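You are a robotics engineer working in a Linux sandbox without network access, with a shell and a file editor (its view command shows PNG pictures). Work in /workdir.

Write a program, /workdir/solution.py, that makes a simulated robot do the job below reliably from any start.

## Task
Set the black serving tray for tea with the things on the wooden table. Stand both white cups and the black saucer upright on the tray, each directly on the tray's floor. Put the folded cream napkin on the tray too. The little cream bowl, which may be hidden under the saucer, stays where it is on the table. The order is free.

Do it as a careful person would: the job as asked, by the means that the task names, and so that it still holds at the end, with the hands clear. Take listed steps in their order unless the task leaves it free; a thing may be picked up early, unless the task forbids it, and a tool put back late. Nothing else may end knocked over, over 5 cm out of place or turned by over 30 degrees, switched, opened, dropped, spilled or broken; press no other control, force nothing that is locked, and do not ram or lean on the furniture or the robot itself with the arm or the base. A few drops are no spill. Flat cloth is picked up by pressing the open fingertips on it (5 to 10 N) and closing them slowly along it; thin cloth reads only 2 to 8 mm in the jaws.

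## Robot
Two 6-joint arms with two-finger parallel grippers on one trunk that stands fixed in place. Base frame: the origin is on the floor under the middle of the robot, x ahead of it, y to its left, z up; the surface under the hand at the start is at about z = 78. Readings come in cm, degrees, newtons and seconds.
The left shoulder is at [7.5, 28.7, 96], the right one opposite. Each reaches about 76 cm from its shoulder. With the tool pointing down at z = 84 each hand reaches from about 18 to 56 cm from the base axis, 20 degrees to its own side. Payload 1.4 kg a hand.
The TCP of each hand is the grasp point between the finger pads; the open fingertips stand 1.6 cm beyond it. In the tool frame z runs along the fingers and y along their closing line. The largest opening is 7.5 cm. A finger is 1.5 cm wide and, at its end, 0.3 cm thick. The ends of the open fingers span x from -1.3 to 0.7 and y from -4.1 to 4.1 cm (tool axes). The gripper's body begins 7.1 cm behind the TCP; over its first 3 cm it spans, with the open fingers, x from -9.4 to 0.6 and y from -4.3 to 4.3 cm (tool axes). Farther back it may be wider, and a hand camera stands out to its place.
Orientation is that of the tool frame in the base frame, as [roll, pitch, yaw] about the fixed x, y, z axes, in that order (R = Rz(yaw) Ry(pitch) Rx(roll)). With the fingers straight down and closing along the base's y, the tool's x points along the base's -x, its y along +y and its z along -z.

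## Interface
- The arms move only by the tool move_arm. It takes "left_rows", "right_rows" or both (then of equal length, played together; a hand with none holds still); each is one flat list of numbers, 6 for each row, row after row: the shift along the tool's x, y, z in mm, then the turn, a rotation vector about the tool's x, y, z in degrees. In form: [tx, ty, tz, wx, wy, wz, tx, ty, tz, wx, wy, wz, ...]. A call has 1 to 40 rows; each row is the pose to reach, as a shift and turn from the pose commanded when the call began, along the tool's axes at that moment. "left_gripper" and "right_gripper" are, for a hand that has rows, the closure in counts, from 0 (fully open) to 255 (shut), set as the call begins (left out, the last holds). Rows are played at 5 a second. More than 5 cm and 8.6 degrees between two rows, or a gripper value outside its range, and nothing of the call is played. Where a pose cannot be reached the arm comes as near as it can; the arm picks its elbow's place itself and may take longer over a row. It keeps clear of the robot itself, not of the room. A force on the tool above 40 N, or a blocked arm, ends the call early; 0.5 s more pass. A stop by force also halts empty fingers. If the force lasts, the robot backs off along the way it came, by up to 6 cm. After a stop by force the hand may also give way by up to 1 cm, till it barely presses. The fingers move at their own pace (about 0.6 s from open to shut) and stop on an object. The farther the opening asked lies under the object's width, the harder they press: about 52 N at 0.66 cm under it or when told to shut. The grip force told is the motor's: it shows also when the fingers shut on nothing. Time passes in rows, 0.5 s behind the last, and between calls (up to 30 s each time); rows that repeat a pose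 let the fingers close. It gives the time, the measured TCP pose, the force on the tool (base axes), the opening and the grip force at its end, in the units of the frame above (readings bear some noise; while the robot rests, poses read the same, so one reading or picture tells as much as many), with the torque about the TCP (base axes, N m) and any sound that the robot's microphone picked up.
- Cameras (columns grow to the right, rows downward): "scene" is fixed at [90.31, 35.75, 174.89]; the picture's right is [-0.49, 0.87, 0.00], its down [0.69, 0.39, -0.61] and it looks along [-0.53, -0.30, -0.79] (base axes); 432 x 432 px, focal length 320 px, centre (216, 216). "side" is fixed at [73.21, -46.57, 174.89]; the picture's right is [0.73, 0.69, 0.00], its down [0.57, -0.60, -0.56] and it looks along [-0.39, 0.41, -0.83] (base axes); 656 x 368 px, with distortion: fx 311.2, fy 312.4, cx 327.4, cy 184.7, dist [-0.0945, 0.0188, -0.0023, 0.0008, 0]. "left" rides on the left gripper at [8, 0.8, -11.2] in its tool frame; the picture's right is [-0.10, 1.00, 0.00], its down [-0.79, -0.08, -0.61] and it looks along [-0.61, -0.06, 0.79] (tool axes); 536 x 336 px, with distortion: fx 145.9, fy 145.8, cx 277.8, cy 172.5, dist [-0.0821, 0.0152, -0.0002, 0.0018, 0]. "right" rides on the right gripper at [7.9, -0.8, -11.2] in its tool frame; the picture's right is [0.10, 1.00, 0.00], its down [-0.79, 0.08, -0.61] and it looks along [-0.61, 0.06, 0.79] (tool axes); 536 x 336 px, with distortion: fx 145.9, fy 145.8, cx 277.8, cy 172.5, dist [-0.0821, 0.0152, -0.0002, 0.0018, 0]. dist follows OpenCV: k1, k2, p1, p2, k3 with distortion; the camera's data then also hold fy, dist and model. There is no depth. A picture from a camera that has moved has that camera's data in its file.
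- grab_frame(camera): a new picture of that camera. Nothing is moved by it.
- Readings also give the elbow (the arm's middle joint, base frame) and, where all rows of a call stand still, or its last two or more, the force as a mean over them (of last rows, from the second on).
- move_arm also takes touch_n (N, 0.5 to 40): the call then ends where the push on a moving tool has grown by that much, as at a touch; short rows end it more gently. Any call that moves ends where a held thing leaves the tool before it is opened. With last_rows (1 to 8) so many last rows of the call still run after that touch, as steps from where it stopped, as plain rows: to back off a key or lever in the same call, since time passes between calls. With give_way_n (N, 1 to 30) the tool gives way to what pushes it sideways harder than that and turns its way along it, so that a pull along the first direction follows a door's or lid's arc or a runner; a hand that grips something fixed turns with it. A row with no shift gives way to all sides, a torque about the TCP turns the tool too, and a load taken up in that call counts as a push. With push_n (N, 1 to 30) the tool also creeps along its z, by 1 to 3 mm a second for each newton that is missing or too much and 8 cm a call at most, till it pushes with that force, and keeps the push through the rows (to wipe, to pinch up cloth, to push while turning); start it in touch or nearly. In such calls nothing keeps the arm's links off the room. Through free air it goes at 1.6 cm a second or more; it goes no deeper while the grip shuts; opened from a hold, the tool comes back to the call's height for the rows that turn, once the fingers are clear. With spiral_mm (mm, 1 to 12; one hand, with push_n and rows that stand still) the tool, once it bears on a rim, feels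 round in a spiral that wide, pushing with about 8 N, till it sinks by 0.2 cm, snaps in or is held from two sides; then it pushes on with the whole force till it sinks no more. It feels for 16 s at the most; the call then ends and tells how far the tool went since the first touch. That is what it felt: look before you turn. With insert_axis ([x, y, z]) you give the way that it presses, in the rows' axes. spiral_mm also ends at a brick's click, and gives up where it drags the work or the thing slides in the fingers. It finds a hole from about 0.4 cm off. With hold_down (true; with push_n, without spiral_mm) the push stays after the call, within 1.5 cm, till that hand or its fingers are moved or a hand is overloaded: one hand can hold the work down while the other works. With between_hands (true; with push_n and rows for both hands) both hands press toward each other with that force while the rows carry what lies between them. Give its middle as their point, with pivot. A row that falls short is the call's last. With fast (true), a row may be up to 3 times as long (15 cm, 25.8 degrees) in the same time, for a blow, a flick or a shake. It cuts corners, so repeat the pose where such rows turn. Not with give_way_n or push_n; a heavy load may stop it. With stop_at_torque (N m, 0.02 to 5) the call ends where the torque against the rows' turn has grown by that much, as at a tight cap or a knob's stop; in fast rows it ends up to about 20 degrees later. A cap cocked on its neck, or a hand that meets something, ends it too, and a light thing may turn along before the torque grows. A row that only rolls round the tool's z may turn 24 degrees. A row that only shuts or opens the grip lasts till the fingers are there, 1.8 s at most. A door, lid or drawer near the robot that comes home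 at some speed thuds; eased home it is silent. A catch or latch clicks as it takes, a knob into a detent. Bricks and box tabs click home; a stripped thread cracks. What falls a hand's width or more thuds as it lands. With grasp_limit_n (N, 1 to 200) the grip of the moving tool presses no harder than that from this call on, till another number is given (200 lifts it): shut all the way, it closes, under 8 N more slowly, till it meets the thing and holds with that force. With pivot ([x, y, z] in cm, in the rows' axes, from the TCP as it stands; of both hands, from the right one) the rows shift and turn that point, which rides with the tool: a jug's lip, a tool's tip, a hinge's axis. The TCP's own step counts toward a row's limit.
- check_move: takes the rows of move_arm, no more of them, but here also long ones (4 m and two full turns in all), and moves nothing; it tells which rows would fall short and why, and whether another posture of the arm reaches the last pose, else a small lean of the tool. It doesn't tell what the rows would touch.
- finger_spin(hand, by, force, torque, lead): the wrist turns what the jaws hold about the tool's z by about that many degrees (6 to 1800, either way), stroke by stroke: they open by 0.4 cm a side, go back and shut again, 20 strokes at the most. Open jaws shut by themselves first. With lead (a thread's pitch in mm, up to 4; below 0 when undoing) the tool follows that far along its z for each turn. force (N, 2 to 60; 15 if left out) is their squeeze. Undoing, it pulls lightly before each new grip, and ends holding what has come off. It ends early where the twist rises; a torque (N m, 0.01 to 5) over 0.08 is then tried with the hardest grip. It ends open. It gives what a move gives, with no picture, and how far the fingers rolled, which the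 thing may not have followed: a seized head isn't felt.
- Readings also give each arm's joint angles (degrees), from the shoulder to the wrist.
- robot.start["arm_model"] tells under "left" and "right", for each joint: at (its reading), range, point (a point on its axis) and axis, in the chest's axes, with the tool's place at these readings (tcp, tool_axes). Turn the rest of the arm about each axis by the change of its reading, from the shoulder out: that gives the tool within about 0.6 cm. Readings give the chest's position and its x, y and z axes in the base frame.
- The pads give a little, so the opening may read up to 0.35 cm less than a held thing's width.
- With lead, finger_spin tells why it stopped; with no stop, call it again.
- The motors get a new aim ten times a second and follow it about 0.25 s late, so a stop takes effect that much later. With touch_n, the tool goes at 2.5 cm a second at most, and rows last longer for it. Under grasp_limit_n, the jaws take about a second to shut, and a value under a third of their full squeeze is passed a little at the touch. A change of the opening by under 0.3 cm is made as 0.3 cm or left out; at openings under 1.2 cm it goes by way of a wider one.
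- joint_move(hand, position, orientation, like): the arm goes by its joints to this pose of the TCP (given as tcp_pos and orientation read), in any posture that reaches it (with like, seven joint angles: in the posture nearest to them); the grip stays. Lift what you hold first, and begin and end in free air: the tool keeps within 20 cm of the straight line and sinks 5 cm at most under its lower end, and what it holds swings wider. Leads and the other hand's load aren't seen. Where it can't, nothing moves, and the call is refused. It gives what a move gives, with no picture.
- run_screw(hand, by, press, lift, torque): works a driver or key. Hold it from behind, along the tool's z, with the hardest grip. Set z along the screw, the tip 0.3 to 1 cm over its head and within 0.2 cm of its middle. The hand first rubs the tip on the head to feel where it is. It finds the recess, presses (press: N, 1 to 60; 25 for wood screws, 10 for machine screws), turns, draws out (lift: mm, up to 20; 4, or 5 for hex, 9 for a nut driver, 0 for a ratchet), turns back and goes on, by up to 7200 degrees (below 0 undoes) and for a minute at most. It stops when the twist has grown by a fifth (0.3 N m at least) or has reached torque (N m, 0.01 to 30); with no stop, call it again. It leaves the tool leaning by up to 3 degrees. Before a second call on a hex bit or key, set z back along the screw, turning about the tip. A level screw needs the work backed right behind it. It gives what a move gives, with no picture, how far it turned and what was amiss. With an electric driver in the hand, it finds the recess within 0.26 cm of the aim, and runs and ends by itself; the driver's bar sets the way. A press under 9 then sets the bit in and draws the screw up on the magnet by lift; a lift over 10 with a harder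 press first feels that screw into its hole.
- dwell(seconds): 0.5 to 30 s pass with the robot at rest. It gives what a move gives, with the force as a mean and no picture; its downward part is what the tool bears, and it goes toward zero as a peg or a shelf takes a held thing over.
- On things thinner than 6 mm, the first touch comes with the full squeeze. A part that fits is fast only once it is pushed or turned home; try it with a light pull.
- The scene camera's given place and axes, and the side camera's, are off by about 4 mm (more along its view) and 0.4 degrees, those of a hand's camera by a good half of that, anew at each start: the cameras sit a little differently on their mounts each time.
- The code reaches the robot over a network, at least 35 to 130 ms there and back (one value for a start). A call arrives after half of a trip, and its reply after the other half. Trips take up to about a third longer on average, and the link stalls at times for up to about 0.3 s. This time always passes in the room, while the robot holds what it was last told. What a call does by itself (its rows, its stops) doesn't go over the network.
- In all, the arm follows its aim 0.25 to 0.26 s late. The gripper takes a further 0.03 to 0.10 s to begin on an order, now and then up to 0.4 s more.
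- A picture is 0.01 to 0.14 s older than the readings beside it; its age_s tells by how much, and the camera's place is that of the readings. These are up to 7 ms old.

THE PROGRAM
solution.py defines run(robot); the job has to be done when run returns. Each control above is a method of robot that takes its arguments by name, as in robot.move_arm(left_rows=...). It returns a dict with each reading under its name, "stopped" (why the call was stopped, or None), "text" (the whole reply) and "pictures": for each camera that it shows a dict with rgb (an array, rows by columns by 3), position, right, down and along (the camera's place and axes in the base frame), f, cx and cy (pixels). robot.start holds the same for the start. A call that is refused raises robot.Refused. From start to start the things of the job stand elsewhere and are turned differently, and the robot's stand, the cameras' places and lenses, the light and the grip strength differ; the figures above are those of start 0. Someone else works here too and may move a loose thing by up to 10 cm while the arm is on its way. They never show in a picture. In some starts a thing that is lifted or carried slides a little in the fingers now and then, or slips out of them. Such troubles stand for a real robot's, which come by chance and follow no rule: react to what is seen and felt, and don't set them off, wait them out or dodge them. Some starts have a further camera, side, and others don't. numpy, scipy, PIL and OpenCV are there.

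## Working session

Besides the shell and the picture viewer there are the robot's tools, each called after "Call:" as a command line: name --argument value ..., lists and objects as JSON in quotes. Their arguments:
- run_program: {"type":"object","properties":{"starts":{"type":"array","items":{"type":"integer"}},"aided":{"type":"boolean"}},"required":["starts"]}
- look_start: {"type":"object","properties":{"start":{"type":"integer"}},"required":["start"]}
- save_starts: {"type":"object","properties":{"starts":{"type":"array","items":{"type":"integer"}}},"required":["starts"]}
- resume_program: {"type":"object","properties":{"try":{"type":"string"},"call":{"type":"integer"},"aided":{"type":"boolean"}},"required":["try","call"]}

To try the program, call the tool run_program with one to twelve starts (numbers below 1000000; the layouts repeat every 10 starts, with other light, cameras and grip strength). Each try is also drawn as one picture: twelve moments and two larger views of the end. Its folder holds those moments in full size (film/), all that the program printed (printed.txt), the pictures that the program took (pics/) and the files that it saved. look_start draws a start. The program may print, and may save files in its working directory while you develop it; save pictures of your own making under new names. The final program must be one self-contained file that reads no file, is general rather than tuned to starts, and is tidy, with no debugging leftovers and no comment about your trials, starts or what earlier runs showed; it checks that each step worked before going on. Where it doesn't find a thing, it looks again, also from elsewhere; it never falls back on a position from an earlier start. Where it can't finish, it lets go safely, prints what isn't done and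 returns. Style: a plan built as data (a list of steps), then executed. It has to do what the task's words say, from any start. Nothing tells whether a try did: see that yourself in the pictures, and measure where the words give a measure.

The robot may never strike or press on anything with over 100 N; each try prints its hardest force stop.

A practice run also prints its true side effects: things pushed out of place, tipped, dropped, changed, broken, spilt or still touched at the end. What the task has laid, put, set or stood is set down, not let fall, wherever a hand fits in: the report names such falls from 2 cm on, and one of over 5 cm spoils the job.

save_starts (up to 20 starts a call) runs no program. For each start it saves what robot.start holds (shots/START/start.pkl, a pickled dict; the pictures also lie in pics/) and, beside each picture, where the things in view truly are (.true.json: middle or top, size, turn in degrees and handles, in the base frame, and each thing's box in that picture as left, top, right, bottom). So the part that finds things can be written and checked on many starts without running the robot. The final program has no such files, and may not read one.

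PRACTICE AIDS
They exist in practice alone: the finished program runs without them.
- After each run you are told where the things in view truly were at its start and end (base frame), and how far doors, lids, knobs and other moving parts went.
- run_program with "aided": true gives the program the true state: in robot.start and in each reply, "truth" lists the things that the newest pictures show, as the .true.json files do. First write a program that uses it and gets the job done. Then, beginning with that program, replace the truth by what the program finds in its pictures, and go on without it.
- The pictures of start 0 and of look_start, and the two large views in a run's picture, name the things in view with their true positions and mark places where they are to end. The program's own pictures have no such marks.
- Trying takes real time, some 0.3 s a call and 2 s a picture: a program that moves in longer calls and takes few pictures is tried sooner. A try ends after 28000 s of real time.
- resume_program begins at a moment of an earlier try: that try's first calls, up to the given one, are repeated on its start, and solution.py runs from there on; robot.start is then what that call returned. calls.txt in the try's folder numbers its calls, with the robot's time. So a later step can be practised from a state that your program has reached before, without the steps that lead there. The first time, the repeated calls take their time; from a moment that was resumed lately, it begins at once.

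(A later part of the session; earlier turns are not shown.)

```bash
cd /workdir; cat src/d_plan.py src/e_arm.py
```

```text
# ---------------------------------------------------------------- planning

HANDS = ("right", "left")
HEADS = np.arange(0.0, 360.0, 12.0)
FINGERTIPS = np.array([-0.3, 0.0, 1.6])              # between the tips, in the tool's frame
PICK_OPENING = {"cup": 4.4, "saucer": 3.5}
RELEASE_OPENING = {"cup": 2.4, "saucer": 1.6}
PINCH_FROM_END = 4.8                 # the napkin is pinched this far from its end
NAPKIN_HANG = 15.0
NO_WAY = -99.0                       # the merit of what can't be done


def clearance(points, things):
    """The least distance from each set of points (..., n, 3) to these things."""
    least = np.full(points.shape[:-2], 9.0)
    for thing in things:
        own = thing.to_own(points)
        if thing.kind == "tray":
            aside = np.maximum(box_depth(own, TRAY_FLOOR + 0.3), -box_depth(own, TRAY_OUTER))
            above = own[..., 2] - TRAY_HEIGHT
        else:
            aside = length(own[..., :2]) - RADIUS[thing.kind]
            above = own[..., 2] - HEIGHT[thing.kind]
            if thing.kind == "cup":
                aside = np.minimum(aside, length(own[..., :2] - (6.0, 0)) - 1.4)
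        gap = np.where((aside > 0) & (above > 0), np.hypot(aside, above), np.maximum(aside, above))
        least = np.minimum(least, gap.min(-1))
    return least


def merit(hand, tcp, frame, opening, things, shifts=(), enough=15.0):
    """How good poses are: room around the gripper plus slack in the joints, also after the shifts."""
    tcp, frame = np.broadcast_arrays(tcp[..., None], frame)
    tcp = tcp[..., 0]
    ease = np.min([slack(hand, tcp + shift, frame) for shift in (0, *shifts)], axis=0)
    result = np.full(ease.shape, NO_WAY)
    can = ease >= 0
    if can.any():
        points = np.concatenate(gripper_parts(opening))
        points = points[(points @ frame[can][:, 2].T + tcp[can][:, 2]).min(1) < TABLE_Z + 10]
        room = clearance(tcp[can][:, None] + points @ frame[can].transpose(0, 2, 1), things) if len(points) else 9
        result[can] = np.where(room > 0.2, np.minimum(room, 2.5) + 1.5 * np.minimum(ease[can] / enough, 1), NO_WAY)
    return result


@dataclass
class Grasp:
    """A way to hold a dish by its wall, given for head 0; other heads turn it about the dish's axis."""
    kind: str
    frame: np.ndarray
    offset: np.ndarray               # from the dish's foot to the TCP
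    back: np.ndarray                 # from there to where the fingers are clear of it
    cost: float = 0.0

    def pose(self, foot, head):
        spin = turn("z", head)
        return foot + spin @ self.offset, spin @ self.frame

    def merit(self, hand, feet, things, opening):
        """For each foot (first axis) and each of HEADS."""
        tcp, frame = self.pose(feet[:, None], HEADS)
        return merit(hand, tcp, frame, opening, things, [4.5 * UP, turn("z", HEADS) @ self.back])


def cup_grasp(side, tilt):
    frame = turn("x", -5.0 * side) @ tool_frame(0, tilt)         # the wall flares by about 5 degrees
    offset = np.array([0, side * (RADIUS["cup"] - 0.35), HEIGHT["cup"] - 1.3]) + 0.3 * frame[:, 0]
    return Grasp("cup", frame, offset, 5.0 * UP, (max(tilt - 20, 0) / 25) ** 2)


def saucer_grasp(roll):
    frame = tool_frame(0, 57, roll)
    return Grasp("saucer", frame, np.array([-6.8, 0, 1.75]), -4.5 * frame[:, 2])


GRASPS = {"cup": [cup_grasp(side, tilt) for side in (1, -1) for tilt in (8, 20, 30, 40, 48)],
          "saucer": [saucer_grasp(roll) for roll in (90, -90)]}


def picks(scene, dish):
    """Each (hand, grasp, merit for each of HEADS) with which a dish can be picked up."""
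    under = [scene.bowl] if dish.kind == "saucer" and dish.foot[2] > TABLE_Z + 1.5 else []
    found = []
    for hand in HANDS:
        for grasp in GRASPS[dish.kind]:
            value = grasp.merit(hand, dish.foot[None], scene.solids(dish, *under), PICK_OPENING[dish.kind])[0]
            if dish.kind == "cup":
                from_handle = np.abs(wrap(HEADS + 90 * np.sign(grasp.offset[1]) - dish.yaw))
                value = np.where(from_handle >= 60, value - np.maximum(100 - from_handle, 0) / 50, NO_WAY)
            if value.max() > NO_WAY / 2:
                found.append((hand, grasp, value - grasp.cost))
    return found


def lay_merit(scene, hand, middles, way):
    """For laying the napkin about these middles, pinched end leading along way: the merits and tilts."""
    tilts = np.array([15.0, 25.0, 35.0])
    frames = tool_frame(np.full(3, way + 90), tilts)
    tcp = middles[:, None] + (NAPKIN[0] - PINCH_FROM_END) * heading(way) - frames @ FINGERTIPS
    value = merit(hand, tcp, frames, 7.5, scene.solids(), [NAPKIN_HANG * (UP - heading(way))]) - np.abs(tilts - 30) / 40
    return value.max(1), tilts[value.argmax(1)]


def napkin_hand(scene):
    return "right" if scene.napkin.foot[1] < 10 or scene.depth_on_tray(scene.napkin.foot) > 0 else "left"


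def gaps(spots, fixed):
    """The free space between things on the tray, and to its walls, for a batch of layouts.

    A spot is (kind, places, half sizes along the tray's axes); gaps among the first so many are left out."""
    to_wall = {"saucer": 6.6, "cup": 3.4, "napkin": -0.6}
    between = {("cup", "cup"): 9.6, ("cup", "saucer"): 11.7, ("cup", "napkin"): 3.1, ("napkin", "saucer"): 7.2}
    found = []
    for i, (kind, places, half) in enumerate(spots):
        if i >= fixed:
            found += list((TRAY_FLOOR - half - np.abs(places) - to_wall[kind]).T)
            for other, there, other_half in spots[:i]:
                found.append(-box_depth(places - there, half + other_half) - between[tuple(sorted((kind, other)))])
    return np.array(found)


def spot_of(scene, thing):
    half = np.zeros(2)
    if thing.kind == "napkin":
        half = np.abs(turn("z", thing.yaw - scene.tray.yaw)[:2, :2]) @ thing.half
        half = np.maximum(half - 0.3 * (half - np.sort(thing.half)[::1 if half[0] < half[1] else -1]), 0)
    return thing.kind, scene.tray.to_own(thing.foot)[None, :2], half


def arrange(scene, staying, moving):
    """Places on the tray for the moving things that leave most room and that the arms can serve.

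    Returns them as things, in the same order, and the least gap."""
    cell = 1.6
    axes = [np.arange(-n, n + 1) * cell for n in (9, 7)]
    feet = scene.tray.to_base(grid(*axes, [FLOOR_Z - TABLE_Z]))
    choices = []                     # for each moving thing: its possible (yaw, half sizes, map of merits)
    for thing in moving:
        if thing.kind != "napkin":
            maps = [value.max() + grasp.merit(hand, feet, scene.solids(*moving), RELEASE_OPENING[thing.kind]).max(1)
                    for hand, grasp, value in picks(scene, thing)]
            way = 0.003 * length(feet - thing.foot) ** 2 * (thing.kind == "cup")
            choices.append([(0.0, np.zeros(2), np.max(maps or [np.zeros(len(feet))], 0) - way + np.min(way))])
        elif scene.depth_on_tray(thing.foot) > 0:
            choices.append([(thing.yaw, spot_of(scene, thing)[2], np.zeros(len(feet)))])
        else:
            ways = scene.tray.yaw + np.arange(4) * 90
            choices.append([(way, NAPKIN[::(-1) ** k], lay_merit(scene, napkin_hand(scene), feet, way)[0])
                            for k, way in enumerate(ways)])
    fixed = [spot_of(scene, thing) for thing in staying]
    rng = np.random.default_rng(0)
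    results = []
    for choice in product(*choices):
        maps = [np.maximum(value, -8).reshape(len(axes[0]), -1) for _, _, value in choice]

        def spots(x):
            return fixed + [(thing.kind, x[:, 2 * i:2 * i + 2], choice[i][1]) for i, thing in enumerate(moving)]

        def score(x):
            ease = sum(map_coordinates(value, (x[:, 2 * i:2 * i + 2] / cell + (9, 7)).T, order=1, mode="nearest")
                       for i, value in enumerate(maps))
            return 0.2 * ease - 0.6 * logsumexp(-gaps(spots(x), len(fixed)) / 0.6, axis=0)

        room = np.concatenate([TRAY_FLOOR - np.maximum(half, RADIUS.get(thing.kind, 0))
                               for thing, (_, half, _) in zip(moving, choice)])
        seeds = rng.uniform(-room, room, (12000, len(room)))
        for seed in seeds[np.argsort(-score(seeds))[:6]]:
            x, value = climb(score, seed, np.full(len(seed), 1.2), rounds=14)
            results.append((value, x, choice, gaps(spots(x[None]), len(fixed)).min()))
    _, x, choice, least = max(results, key=lambda result: result[0])
    return [replace(thing, foot=scene.tray.to_base(np.r_[x[2 * i:2 * i + 2], FLOOR_Z - TABLE_Z]), yaw=choice[i][0])
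            for i, thing in enumerate(moving)], least


@dataclass
class Transfer:
    hand: str
    grasp: Grasp
    pick_head: float
    place_head: float


def plan_transfer(scene, dish, foot, to_come, options):
    """The best of the pick options for standing a dish on foot; to_come are things yet to be set."""
    best, best_value = None, NO_WAY / 2
    for hand, grasp, pick in options:
        place = grasp.merit(hand, foot[None], scene.solids(dish), RELEASE_OPENING[dish.kind])[0]
        spin = HEADS[None] - HEADS[:, None]
        value = pick[:, None] + place[None] - np.abs(wrap(spin)) / 200
        if dish.kind == "cup":
            handle = foot + 6.2 * heading(dish.yaw + spin) + 3.4 * UP
            room = clearance(handle[..., None, :], [t for t in scene.solids(dish) + to_come if t.kind == "cup"]) - 1.3
            value = np.where(room > 0.3, value + np.minimum(room, 3) / 2, NO_WAY)
            value += 0.4 * np.minimum(scene.depth_on_tray(handle), 1.5)
        if value.max() > best_value:
            i, j = np.unravel_index(value.argmax(), value.shape)
            best, best_value = Transfer(hand, grasp, HEADS[i], HEADS[j]), value.max()
    if best is None:
        raise Trouble(f"no way to bring the {dish.kind} to its place")
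    return best


def bearing(hand, point):
    out = point - YAW_AXIS[hand]
    return np.degrees(np.arctan2(out[1], out[0]))


def carry_path(hand, start, goal, load, things):
    """Level poses that swing a load (points in the tool's frame) about the shoulder, as low as is safe."""
    (tcp0, frame0), (tcp1, frame1) = start, goal
    joints0, joints1 = joints_for(hand, tcp0, frame0), joints_for(hand, tcp1, frame1)
    change = frame1 @ frame0.T
    likely = (joints1 - joints0) @ (1, 0, 0, 0, 0, -1)
    spin = likely + wrap(np.degrees(np.arctan2(change[1, 0], change[0, 0])) - likely)
    count = int(max(length(tcp1 - tcp0) / 1.8, abs(spin) / 4.5)) + 2
    axis = YAW_AXIS[hand] * (1, 1, 0)
    radii = np.linspace(length((tcp0 - axis)[:2]), length((tcp1 - axis)[:2]), count)
    path = axis + radii[:, None] * heading(np.linspace(bearing(hand, tcp0), bearing(hand, tcp1), count))
    frames = turn("z", np.linspace(0, spin, count)) @ frame0
    heights = tcp1[2] + np.arange(3.5, 14, 0.5)
    points = np.concatenate(gripper_parts(1.0) + [load]) @ frames.transpose(0, 2, 1) + path[:, None]
    free = np.array([clearance(points + z * UP, things) >= 2.0 for z in heights])
    free[-1] = True
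    needed = heights[free.argmax(0)]
    apart = np.abs(np.arange(count)[:, None] - np.arange(count))
    path[:, 2] = (needed - 0.6 * np.maximum(apart - 1, 0)).max(1)
    return [(overhead(hand, p, frame, p[2], 0), frame) for p, frame in zip(path, frames)]


def pinch_merit(scene, hand, napkin, shifts):
    """For pinching the napkin near its right end after these shifts: merits, tips and frames."""
    head = bearing(hand, napkin.foot) + wrap(napkin.yaw + 90 - bearing(hand, napkin.foot), 180)
    frames = tool_frame(np.full(3, head), np.array([24.0, 30.0, 35.0]))
    tips = napkin.foot + shifts + max(napkin.half[0] - PINCH_FROM_END, 0) * heading(head - 90) + 0.4 * UP
    value = merit(hand, tips[:, None] - frames @ FINGERTIPS, frames, 7.5, scene.solids(), enough=22) + (0, 0.2, 0.3)
    return value.max(1), tips, frames[value.argmax(1)]


def plan_drag(scene, hand):
    """The shift of the napkin over the table that makes it easiest to pinch; often none is needed."""
    napkin = scene.napkin
    shifts = grid(np.arange(-20, 21, 2), np.arange(-20, 21, 2), [0])
    edge = napkin.to_base(grid(np.linspace(-1, 1, 9), np.linspace(-1, 1, 5), [0]) * np.r_[napkin.half, 0])
    room = np.array([clearance(edge + share * shifts[:, None], scene.solids()) for share in (0, 0.25, 0.5, 0.75, 1)])
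    value = pinch_merit(scene, hand, napkin, shifts)[0] - 0.08 * length(shifts) - 0.2 * shifts.any(1)
    value[room.min(0) < min(1.5, room[0, 0])] = NO_WAY
    if value.max() < NO_WAY / 2:
        raise Trouble("the napkin can't be brought within reach")
    return shifts[value.argmax()]


def plan_slide(scene, napkin, shift):
    """Hand, tip and frame for sliding the napkin by shift under the shut fingertips."""
    best, best_value = None, NO_WAY / 2
    for hand in HANDS:
        azimuth = bearing(hand, napkin.foot)
        options = grid(azimuth + np.arange(-45, 46, 15), [10, 25, 40, 48, 55], [90, -90], [1.5, 3.5])
        frames = tool_frame(*options[:, :3].T)
        tips = napkin.foot + options[:, 3:] * shift / length(shift) + 0.4 * UP
        value = np.min([merit(hand, tips + share * shift - frames @ FINGERTIPS, frames, 0, scene.solids(), [3 * UP])
                        for share in (0, 0.5, 1)], axis=0)
        value -= options[:, 3] / 10 + np.abs(options[:, 0] - azimuth) / 100 + (options[:, 1] / 60) ** 2
        if value.max() > best_value:
            best, best_value = (hand, tips[value.argmax()], frames[value.argmax()]), value.max()
    if best is None:
        raise Trouble("the napkin is out of reach")
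    return best


# ---------------------------------------------------------------- moving

JOINT_LAG = np.array([0.2, 0.65, 0.5, 0.25, 0.2, 0.2])       # degrees by which friction holds a joint back
JOINT_STIFFNESS = np.array([80, 80, 80, 10, 10, 10.0])       # N m per radian
TRAVEL_Z = 92.0


def steps_between(start, goal, step):
    """Poses along the straight line from start to goal, the goal included."""
    (tcp0, frame0), (tcp1, frame1) = start, goal
    spin = Rotation.from_matrix(frame0.T @ frame1).as_rotvec()
    count = int(max(length(tcp1 - tcp0) / step, np.degrees(length(spin)) / 4.5)) + 1
    return [(tcp0 + share * (tcp1 - tcp0), frame0 @ Rotation.from_rotvec(share * spin).as_matrix())
            for share in np.arange(1, count + 1) / count]


class Arm:
    """One arm, moved with an allowance for the friction in its joints."""

    def __init__(self, robot, hand):
        self.robot, self.hand, self.reply = robot, hand, robot.start
        self.drag = np.zeros(6)      # the way each joint went last, -1..1

    def reading(self, name):
        return np.array(self.reply[f"{self.hand}_{name}"])

    @property
    def tcp(self):
        return self.reading("tcp_pos")

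    @property
    def frame(self):
        return Rotation.from_euler("xyz", self.reading("orientation"), degrees=True).as_matrix()

    @property
    def joints(self):
        return joints_for(self.hand, self.tcp, self.frame)

    def parts(self):
        return arm_parts(self.hand, self.tcp, self.frame, self.reading("width"))

    def send(self, rows, opening=None, **options):
        options[f"{self.hand}_rows"] = [float(v) for v in np.ravel(rows)]
        if opening is not None:
            options[f"{self.hand}_gripper"] = int(round(255 * (1 - opening / 7.5)))
        self.reply = self.robot.move_arm(**options)
        if self.reply["stopped"]:
            raise Trouble(f"the {self.hand} arm stopped: {self.reply['stopped']}")

    def rows(self, commanded, aims):
        """The rows that lead from the commanded joint angles through the aims."""
        bones0, frame0 = skeleton(self.hand, commanded)
        return [np.r_[10 * (bones[-1] - bones0[-1]) @ frame0, Rotation.from_matrix(frame0.T @ frame).as_rotvec(degrees=True)]
                for bones, frame in (skeleton(self.hand, aim) for aim in aims)]

    def follow(self, poses, opening=None):
        for first in range(0, len(poses), 40):
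            joints, aims = self.joints, []
            commanded = joints + JOINT_LAG * self.drag
            for pose in poses[first:first + 40]:
                joints, before = joints_for(self.hand, *pose), joints
                self.drag = np.clip(self.drag + (joints - before) / 0.5, -1, 1)
                aims.append(joints + JOINT_LAG * self.drag)
            self.send(self.rows(commanded, aims), opening)
        if length(self.tcp - poses[-1][0]) > 4:
            raise Trouble(f"the {self.hand} arm fell short")

    def move(self, tcp, frame=None, step=2.0, opening=None, within=None):
        """Goes in a straight line; with within, once more if it ends farther off than that."""
        goal = (tcp, self.frame if frame is None else frame)
        self.follow(steps_between((self.tcp, self.frame), goal, step) + [goal], opening)
        if within and length(self.tcp - tcp) > within:
            self.follow([goal] * 2)

    def rise(self, z, step=2.0):
        if self.tcp[2] < z - 1:
            self.move(overhead(self.hand, self.tcp, self.frame, z), step=step)

    def swing(self, tcp, frame, opening=None):
        """Goes by the joints, never dipping below the line between the two heights."""
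        start, goal = self.joints, joints_for(self.hand, tcp, frame)
        poses, last = [], (self.tcp, self.frame)
        for share in np.linspace(0, 1, int(np.abs(goal - start).max() / 3.5) + 2)[1:]:
            bones, turned = skeleton(self.hand, start + share * (goal - start))
            place = overhead(self.hand, bones[-1], turned, self.tcp[2] + share * (tcp[2] - self.tcp[2]), 0)
            poses += steps_between(last, (place, turned), 3.0)
            last = poses[-1]
        self.follow(poses, opening)

    def travel(self, tcp, frame, opening=None):
        """Goes to a pose by way of a height that clears everything on the table."""
        self.rise(TRAVEL_Z)
        self.swing(overhead(self.hand, tcp, frame, TRAVEL_Z), frame, opening)
        if length(self.tcp - tcp) > 1:
            self.move(tcp, frame)

    def park(self):
        azimuth = 50 if self.hand == "left" else -50
        tcp = YAW_AXIS[self.hand] + 21 * heading(azimuth) + 2 * UP
        if length(self.tcp - tcp) > 3:
            self.travel(tcp, tool_frame(azimuth, 8))

    def grip(self, opening, rows=4, force=200):
        self.send(np.zeros((rows, 6)), opening, grasp_limit_n=force)

    def touch_down(self, rows=12):
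        """Sinks straight down until the hand, or what it holds, bears on something."""
        self.send(np.zeros((rows, 6)), push_n=3, insert_axis=[float(v) for v in -UP @ self.frame])

    def press(self, force):
        """Presses down by so much more, without the soft arm sliding the tips sideways."""
        joints = self.joints
        lever = [(skeleton(self.hand, joints + d)[0][-1, 2] - self.tcp[2]) / np.radians(0.1) / 100 for d in 0.1 * np.eye(6)]
        change = np.degrees(-force * np.array(lever) / JOINT_STIFFNESS)
        self.send(self.rows(joints, [joints + min(k / 3, 1) * change for k in range(1, 7)]))

    def press_until(self, force, tries):
        for _ in range(tries):
            if self.reading("force")[2] >= force:
                break
            self.press(2.5)

    def look(self, trust=1.0):
        picture = self.robot.grab_frame(camera=self.hand)["pictures"][self.hand]
        return View(picture, self.parts()[-5:-1], trust)

    def look_level(self, trust=1.0):
        """A view whose camera is set right by the plumb line, and the turn that this took."""
        view = self.look(trust)
        error = plumb_error(view)
        if error is not None:
            view.axes, view.place = error @ view.axes, self.tcp + error @ (view.place - self.tcp)
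        return view, error
```

```bash
cd /workdir; cat src/f_job.py src/z_debug.py; cat dev/ld.py dev/pr.sh
```

```text
# ---------------------------------------------------------------- the job

GRIP_FORCE = {"cup": 35, "saucer": 40}
WALL = {"cup": (0.3, 1.3), "saucer": (0.15, 1.2)}            # openings that tell of a held dish
LOOKOUTS = [("right", -12), ("right", 25), ("left", -25), ("left", 5)]


class Job:
    def __init__(self, robot):
        self.robot = robot
        self.arms = {hand: Arm(robot, hand) for hand in HANDS}
        self.cameras = [name for name in ("scene", "side") if name in robot.start["pictures"]]
        self.scene = Scene()
        self.errors = []             # where the hands found things, less where the fixed cameras did

    # ---- looking

    def fixed_views(self, held=()):
        """New pictures of the fixed cameras, moved by their error as the hands have found it."""
        in_the_way = [part for arm in self.arms.values() for part in arm.parts()] + list(held)
        views = [View(self.robot.grab_frame(camera=name)["pictures"][name], in_the_way) for name in self.cameras]
        for view in views:
            view.place = view.place + self.camera_error()
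        return views

    def camera_error(self):
        return np.sum(self.errors, 0) / (len(self.errors) + 0.7)

    def survey(self):
        """Reads the scene with the arms out of the way; looks from the hands too if something is missing."""
        for arm in self.arms.values():
            arm.park()
        scene = read_scene(self.fixed_views(), self.scene)
        if scene.missing():
            views = []
            for hand, azimuth in LOOKOUTS:
                arm = self.arms[hand]
                arm.travel(YAW_AXIS[hand] + 36 * heading(azimuth) + 12 * UP, tool_frame(azimuth, 32))
                views.append(arm.look_level(trust=0.1)[0])
                arm.park()
            scene = read_scene(self.fixed_views() + views, self.scene)
        self.scene = scene

    def find_again(self, arm, dish, span):
        found = fit_dish(arm.look(), dish, span)
        if found.quality < 0.5 or found.seen < 0.35:
            raise Trouble(f"the {dish.kind} is not where it was")
        return found.thing

    def check_napkin(self, arm):
        """Looks from the hand whether the napkin still lies there; returns the hand's error in lean."""
        napkin = self.scene.napkin
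        view, error = arm.look_level()
        found = fit_outline(view, napkin)
        if found.quality < 0.4 or length(found.thing.foot - napkin.foot) > 3.0:
            again = best_of([sight(self.fixed_views(), napkin)], 0.5)
            if again is None or length(again.thing.foot - napkin.foot) > 1.5:
                raise Trouble("the napkin is not where it was")
        return error

    def follow_tray(self, held):
        """Looks whether the tray has been moved, and moves what is on it along in the scene."""
        scene, views = self.scene, self.fixed_views([held])
        guesses = [scene.tray] + candidates(views, "tray", TABLE_Z, 1)
        found = best_of([sight(views, guess) for guess in guesses], 0.42)
        if found is None:
            return False
        tray = replace(found.thing, yaw=scene.tray.yaw + wrap(found.thing.yaw - scene.tray.yaw, 180))
        if length(tray.foot - scene.tray.foot) < 1.8 and abs(tray.yaw - scene.tray.yaw) < 5:
            return False
        for thing in self.on_tray():
            thing.foot = tray.to_base(scene.tray.to_own(thing.foot))
            thing.yaw += tray.yaw - scene.tray.yaw
        scene.tray = tray
        return True

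    # ---- what is done

    def on_tray(self):
        scene = self.scene
        return [t for t in (scene.saucer, scene.napkin, *scene.cups) if t and scene.depth_on_tray(t.foot) > 0]

    def stands_well(self, thing):
        """Whether a thing is on the tray's floor, clear of its walls and of the other things."""
        scene = self.scene
        if thing is None or scene.depth_on_tray(thing.foot) <= 0:
            return False
        others = [t for t in self.on_tray() if t is not thing and thing.kind == "cup"]
        spots = [spot_of(scene, t) for t in others + [thing]]
        return gaps(spots, len(others)).min() > -0.9

    def saucer_done(self):
        return self.stands_well(self.scene.saucer)

    def napkin_done(self):
        return self.stands_well(self.scene.napkin)

    def cups_done(self, count):
        return sum(self.stands_well(cup) for cup in self.scene.cups) >= count

    def layout(self, thing):
        """The place for a thing, and the places left for those that come after it."""
        scene = self.scene
        things = [t for t in (scene.saucer, scene.napkin, *scene.cups) if t and t is not thing]
        staying = [t for t in things if self.stands_well(t)]
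        places, _ = arrange(scene, staying, [thing] + [t for t in things if not self.stands_well(t)])
        return places[0], places[1:]

    # ---- cups and saucer

    def set_saucer(self):
        self.set_dish(self.scene.saucer)

    def set_cup(self):
        waiting = [cup for cup in self.scene.cups if not self.stands_well(cup)]
        if not waiting:
            raise Trouble("a cup is not to be seen")
        self.set_dish(max(waiting, key=lambda cup: self.scene.depth_on_tray(cup.foot) > 0))

    def set_dish(self, dish):
        if dish is None:
            raise Trouble("the saucer is not to be seen")
        place, to_come = self.layout(dish)
        plan = plan_transfer(self.scene, dish, place.foot, to_come, picks(self.scene, dish))
        arm, grasp = self.arms[plan.hand], plan.grasp
        self.pick_dish(arm, dish, grasp, plan.pick_head)
        tcp, frame = grasp.pose(dish.foot, plan.pick_head)
        load = (SHAPES[dish.kind] + dish.foot - tcp) @ frame
        if dish.kind == "cup":
            load = np.r_[load, (dish.to_base(HANDLE - 0.5 * UP) - tcp) @ frame]
        for _ in range(3):
            goal = grasp.pose(place.foot, plan.place_head)
            path = carry_path(arm.hand, (tcp, frame), goal, load, self.scene.solids(dish))
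            if length((arm.tcp - path[0][0])[2:]) > 0.5:
                arm.move(*path[0], step=0.8)
            self.check_hold(arm, dish.kind)
            arm.follow(path[1:] + path[-1:])
            self.check_hold(arm, dish.kind)
            tcp, frame = path[-1]
            if not self.follow_tray(arm.tcp + load @ arm.frame.T):
                break
            place, to_come = self.layout(dish)
            held = [(arm.hand, grasp, np.where(HEADS == plan.pick_head, 0, NO_WAY))]
            plan = plan_transfer(self.scene, dish, place.foot, to_come, held)
        self.release_dish(arm, grasp, place.foot, plan.place_head)
        dish.foot = place.foot

    def pick_dish(self, arm, dish, grasp, head):
        back = turn("z", head) @ grasp.back
        tcp, frame = grasp.pose(dish.foot, head)
        arm.travel(overhead(arm.hand, tcp + back, frame, tcp[2] + 8), frame, PICK_OPENING[dish.kind])
        found = self.find_again(arm, dish, 3.5)
        for _ in range(3):
            tcp = grasp.pose(np.r_[found.foot[:2], (found.foot[2] + dish.foot[2]) / 2], head)[0]
            arm.move(tcp + back, frame)
            found = self.find_again(arm, found, 1.4)
            off = grasp.pose(found.foot, head)[0] + back - arm.tcp
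            if length(off[:2]) < 1.3:
                break
        error = (found.foot - dish.foot) * (1, 1, 0)
        if length(error) < 2.2:
            self.correct_scene(error)
        dish.foot = found.foot
        arm.move(grasp.pose(dish.foot, head)[0], frame, step=0.8, within=0.6)
        arm.grip(0, rows=8, force=GRIP_FORCE[dish.kind])
        self.check_hold(arm, dish.kind)

    def correct_scene(self, error):
        before = self.camera_error()
        self.errors.append(before + error)
        scene = self.scene
        for thing in [scene.napkin, *scene.solids()]:
            if thing is not None:
                thing.foot = thing.foot + self.camera_error() - before

    @staticmethod
    def check_hold(arm, kind):
        least, most = WALL[kind]
        if not least < arm.reading("width") < most:
            raise Trouble(f"the {kind} is not in the fingers")

    @staticmethod
    def release_dish(arm, grasp, foot, head):
        tcp, frame = grasp.pose(foot, head)
        arm.move(tcp + 2.0 * UP, frame, step=0.8, within=0.45)
        arm.touch_down()
        arm.grip(RELEASE_OPENING[grasp.kind], rows=6)
        arm.move(arm.tcp + turn("z", head) @ grasp.back, frame, step=0.7)

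    # ---- the napkin

    def slide_napkin(self, shift):
        hand, tip, frame = plan_slide(self.scene, self.scene.napkin, shift)
        arm = self.arms[hand]
        tcp = tip - frame @ FINGERTIPS
        arm.travel(overhead(hand, tcp, frame, tcp[2] + 8), frame, opening=0)
        self.check_napkin(arm)
        arm.move(tcp + 1.5 * UP, frame, step=1.0)
        arm.touch_down()
        arm.move(arm.tcp + shift, step=0.5)
        arm.move(overhead(hand, arm.tcp, frame, arm.tcp[2] + 4), frame, step=0.7)

    def set_napkin(self):
        scene, napkin = self.scene, self.scene.napkin
        if napkin is None:
            raise Trouble("the napkin is not to be seen")
        if scene.depth_on_tray(napkin.foot) > 0:
            self.slide_napkin(self.layout(napkin)[0].foot - napkin.foot)
            return
        arm = self.arms[napkin_hand(scene)]
        shift = plan_drag(scene, arm.hand)
        if shift.any():
            self.slide_napkin(shift)
            return
        place = self.layout(napkin)[0]
        self.pinch_napkin(arm)
        self.lay_napkin(arm, place)

    def pinch_napkin(self, arm):
        _, tips, frames = pinch_merit(self.scene, arm.hand, self.scene.napkin, np.zeros((1, 3)))
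        wanted = frame = frames[0]
        tcp = tips[0] - wanted @ FINGERTIPS
        arm.travel(overhead(arm.hand, tcp, frame, tcp[2] + 8), frame, opening=7.5)
        errors = [self.check_napkin(arm)]
        for height in (2.5, 0):
            known = [error for error in errors if error is not None]
            frame = known[-1].T @ wanted if known else wanted
            arm.move(tcp + height * UP, frame, step=0.8)
            if height:
                errors.append(arm.look_level()[1])
        arm.press_until(7.0, tries=7)
        for opening in (6.0, 4.5, 3.0, 1.5):
            arm.grip(opening, rows=2)
        arm.grip(0, rows=6)
        arm.press(-6)
        if arm.reading("width") < 0.15:
            raise Trouble("the fingers caught no cloth")
        tail = heading(np.degrees(np.arctan2(wanted[1, 1], wanted[0, 1])))
        arm.move(overhead(arm.hand, tcp + 3 * tail, wanted, tcp[2] + 7, 12), wanted, step=0.7)
        arm.move(overhead(arm.hand, tcp + 8 * tail, wanted, TABLE_Z + NAPKIN_HANG + 4.5, 12), wanted, step=1.0)
        if arm.reading("width") < 0.1:
            raise Trouble("the napkin slipped out")

    def lay_napkin(self, arm, place):
        for _ in range(3):
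            way = heading(place.yaw)
            wanted = tool_frame(place.yaw + 90, lay_merit(self.scene, arm.hand, place.foot[None], place.yaw)[1][0])
            tcp = place.foot + (NAPKIN[0] - PINCH_FROM_END) * way - wanted @ FINGERTIPS
            arm.swing(overhead(arm.hand, tcp - 14.5 * way, wanted, TABLE_Z + NAPKIN_HANG + 4.5, 0), wanted)
            if not self.follow_tray(arm.tcp + lathe([(6, 0), (6, -NAPKIN_HANG)], 8)):
                break
            place = self.layout(self.scene.napkin)[0]
        error = arm.look_level()[1]
        frame = wanted if error is None else error.T @ wanted
        poses, last = [], (arm.tcp, arm.frame)
        for back, height in ((14, 14), (9, 8.5), (4, 4), (0, 1.4), (0, 0.5)):
            poses += steps_between(last, (tcp - back * way + height * UP, frame), 0.9)
            last = poses[-1]
        arm.follow(poses + [last] * 2)
        arm.press_until(3.0, tries=3)
        for opening in (2.0, 4.0, 6.0, 7.5):
            arm.grip(opening, rows=3)
        arm.press(-4)
        arm.move(overhead(arm.hand, arm.tcp, frame, arm.tcp[2] + 5), frame, step=0.7)

    def let_go(self):
        """Sets down whatever a hand still holds, and opens it."""
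        for arm in self.arms.values():
            if arm.reading("finger_force") > 3:
                if arm.reading("width") > 0.1:
                    arm.touch_down(rows=30)
                arm.grip(2.4)


@dataclass
class Step:
    words: str
    act: object
    done: object
    tries: int


PLAN = [
    Step("stand the saucer on the tray", Job.set_saucer, Job.saucer_done, tries=5),
    Step("lay the napkin on the tray", Job.set_napkin, Job.napkin_done, tries=10),
    Step("stand the first cup on the tray", Job.set_cup, lambda job: job.cups_done(1), tries=5),
    Step("stand the second cup on the tray", Job.set_cup, lambda job: job.cups_done(2), tries=5),
]


def run(robot):
    job = Job(robot)
    tries_left = {step.words: step.tries for step in PLAN}
    while True:
        job.survey()
        undone = [step for step in PLAN if job.scene.tray is None or not step.done(job)]
        step = next((step for step in undone if tries_left[step.words]), None)
        if step is None:
            break
        tries_left[step.words] -= 1
        try:
            if job.scene.tray is None:
                raise Trouble("the tray is not to be seen")
            step.act(job)
        except Trouble as trouble:
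            print(f"Trying to {step.words}: {trouble}.")
            job.let_go()
    for step in undone:
        print(f"Not done: {step.words}.")
    if not undone:
        print("The tray is set.")


# ======== development hooks
import pickle as _pk, inspect as _in, time as _tm
np.set_printoptions(precision=1, suppress=True, linewidth=170)
_LOG = []; _S = {'n': 0, 'truth': {}}
def _who():
    return '<'.join([f.function for f in _in.stack()[2:9] if f.function not in ('send', 'follow', '_run', 'run', 'w', '<listcomp>') and not f.function.startswith('_')][:2])
def _true(name):
    t = _S['truth'].get(name)
    if not t or 'centre' not in t: return None
    if name == 'napkin': return np.r_[np.mean(t['corners'], 0)[:2], t['top_z'], t['lies_open'] * 100]
    p = np.array(t['centre'], float)
    if 'cup' in name: p = p - 1.35 * heading(t['yaw'])
    if t['tilt'] == 0: p[2] = t['foot_top_z'][0]
    else: p[2] -= t['size'][2] / 2
    return np.r_[p, t['yaw'], t['tilt']]
class _Spy:
    def __init__(s, robot): s.r = robot; s.start = robot.start; s.Refused = robot.Refused; s.note(robot.start, True)
    def note(s, r, quiet=False):
        old = {n: _true(n) for n in ('saucer', 'large cup', 'small cup', 'napkin', 'serving tray', 'tasting bowl')}
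        for t in r.get('truth') or []: _S['truth'][t['name']] = t
        out = ''
        for n in ('saucer', 'large cup', 'small cup', 'napkin', 'serving tray', 'tasting bowl'):
            a, b = old.get(n), _true(n)
            if b is not None and a is not None and (np.abs(a - b)[:3].max() > 0.25 or abs(a[-1] - b[-1]) > 1.5): out += f' [{n} {b}]'
        return out
    def move_arm(s, **k):
        r = s.r.move_arm(**k); _S['n'] += 1; h = 'left' if 'left_rows' in k else 'right'
        extra = [l[:110] for l in r['text'].split('\n') if 'reach' in l or 'sound' in l or 'stop' in l]
        print(_S['n'], h[0], _who(), 't%.0f' % r['time'], np.array(r[h + '_tcp_pos']), 'el%.0f' % r[h + '_joint angles'][3], 'Fz', r[h + '_force'][2], 'w', r[h + '_width'], s.note(r), *extra)
        _LOG.append(('move', _S['n'], {k: v for k, v in r.items() if k != 'text'})); return r
    def grab_frame(s, **k):
        r = s.r.grab_frame(**k); _S['n'] += 1; o = s.note(r)
        if o: print(_S['n'], 'pic', o)
        _LOG.append(('pic', _S['n'], k['camera'], r['pictures'][k['camera']], dict(_S['truth']), _who())); return r
    def __getattr__(s, n): return getattr(s.r, n)
def _err(th):
    names = {'cup': ['large cup', 'small cup'], 'tray': ['serving tray'], 'bowl': ['tasting bowl']}.get(th.kind, [th.kind])
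    ts = [t for t in map(_true, names) if t is not None]
    if not ts: return ''
    t = min(ts, key=lambda t: length(t[:2] - th.foot[:2]))
    return 'e%s' % (th.foot - t[:3])[:2 if th.kind == 'napkin' else 3] + (' y%.0f' % wrap(th.yaw - t[3], 360 if th.kind == 'cup' else 180) if th.kind in ('cup', 'tray') else '')
def _wrap(name, after):
    f = globals()[name]
    def w(*a, **k):
        r = f(*a, **k); after(r, *a); return r
    globals()[name] = w
_wrap('read_scene', lambda r, *a: print(_S['n'], 'SCENE', *['%s%s %s' % (t.kind, t.foot, _err(t)) + (' h%s y%.0f' % (t.half, t.yaw) if t.kind == 'napkin' else '') for t in (r.tray, r.saucer, r.napkin, r.bowl, *r.cups) if t], sep=' | '))
def _fd(r, v, g, span):
    print('   ', _S['n'], 'DISH', r.thing.foot, _err(r.thing), 'q%.2f s%.2f' % (r.quality, r.seen)); _LOG.append(('dish', _S['n'], g.kind, g.foot.copy(), r.thing.foot.copy()))
_wrap('fit_dish', _fd)
_wrap('plumb_error', lambda r, *a: print('   ', _S['n'], 'PLUMB', None if r is None else Rotation.from_matrix(r).as_rotvec(degrees=True)[:2]))
_wrap('arrange', lambda r, *a: print('    ARRANGE', *['%s%s' % (t.kind, t.foot[:2]) + ('y%.0f' % t.yaw if t.kind == 'napkin' else '') for t in r[0]], 'gap %.1f' % r[1]))
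_wrap('plan_transfer', lambda r, *a: print('    TRANSFER', r.hand, 'tilt %.0f' % np.degrees(np.arccos(-r.grasp.frame[2, 2])), r.grasp.offset, r.pick_head, r.place_head))
_wrap('plan_drag', lambda r, *a: print('    DRAG', r))
_run = run
def run(robot):
    try: _run(_Spy(robot))
    finally: _pk.dump(_LOG, open('log.pkl', 'wb'))
import pickle, json, glob, sys, time
import numpy as np
np.set_printoptions(precision=2,suppress=True,linewidth=170)
for _f in sorted(glob.glob('/workdir/src/[a-y]_*.py')): exec(compile(open(_f).read(),_f,'exec'))
def load(s):
    st=pickle.load(open(f'/workdir/shots/{s}/start.pkl','rb'))
    tr={t['name']:t for f in glob.glob(f'/workdir/shots/{s}/pics/*.true.json') for t in json.load(open(f))['things']}
    return st,tr
def pose_of(st,h): return np.array(st[h+'_tcp_pos']),Rotation.from_euler('xyz',st[h+'_orientation'],degrees=True).as_matrix()
def balls_of(st): return [c for h in('left','right') for c in arm_parts(h,*pose_of(st,h),st[h+'_width'])]
def true_things(tr):
    o={}
    o['tray']=Thing('tray',np.r_[tr['serving tray']['centre'][:2],78],tr['serving tray']['yaw'])
    o['saucer']=Thing('saucer',np.r_[tr['saucer']['centre'][:2],tr['saucer']['foot_top_z'][0]])
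    if 'tasting bowl' in tr: o['bowl']=Thing('bowl',np.r_[tr['tasting bowl']['centre'][:2],78])
    for n in('large cup','small cup'):
        t=tr[n]; o[n]=Thing('cup',np.r_[t['centre'][:2],t['foot_top_z'][0]]-1.35*heading(t['yaw']),t['yaw'])
    c=np.array(tr['napkin']['corners'])[:,:2]; (x,y),(a,b),ang=cv2.minAreaRect(c.astype(np.float32))
    o['napkin']=Thing('napkin',np.r_[c.mean(0),78],(ang if a>b else ang+90))
    return o
#!/bin/bash
cd /workdir/runs; d=${1:-$(ls -d * | tail -1)}; tr -s ' ' < $d/printed.txt | sed 's/\[ /[/g' | cut -c1-${W:-220}
```

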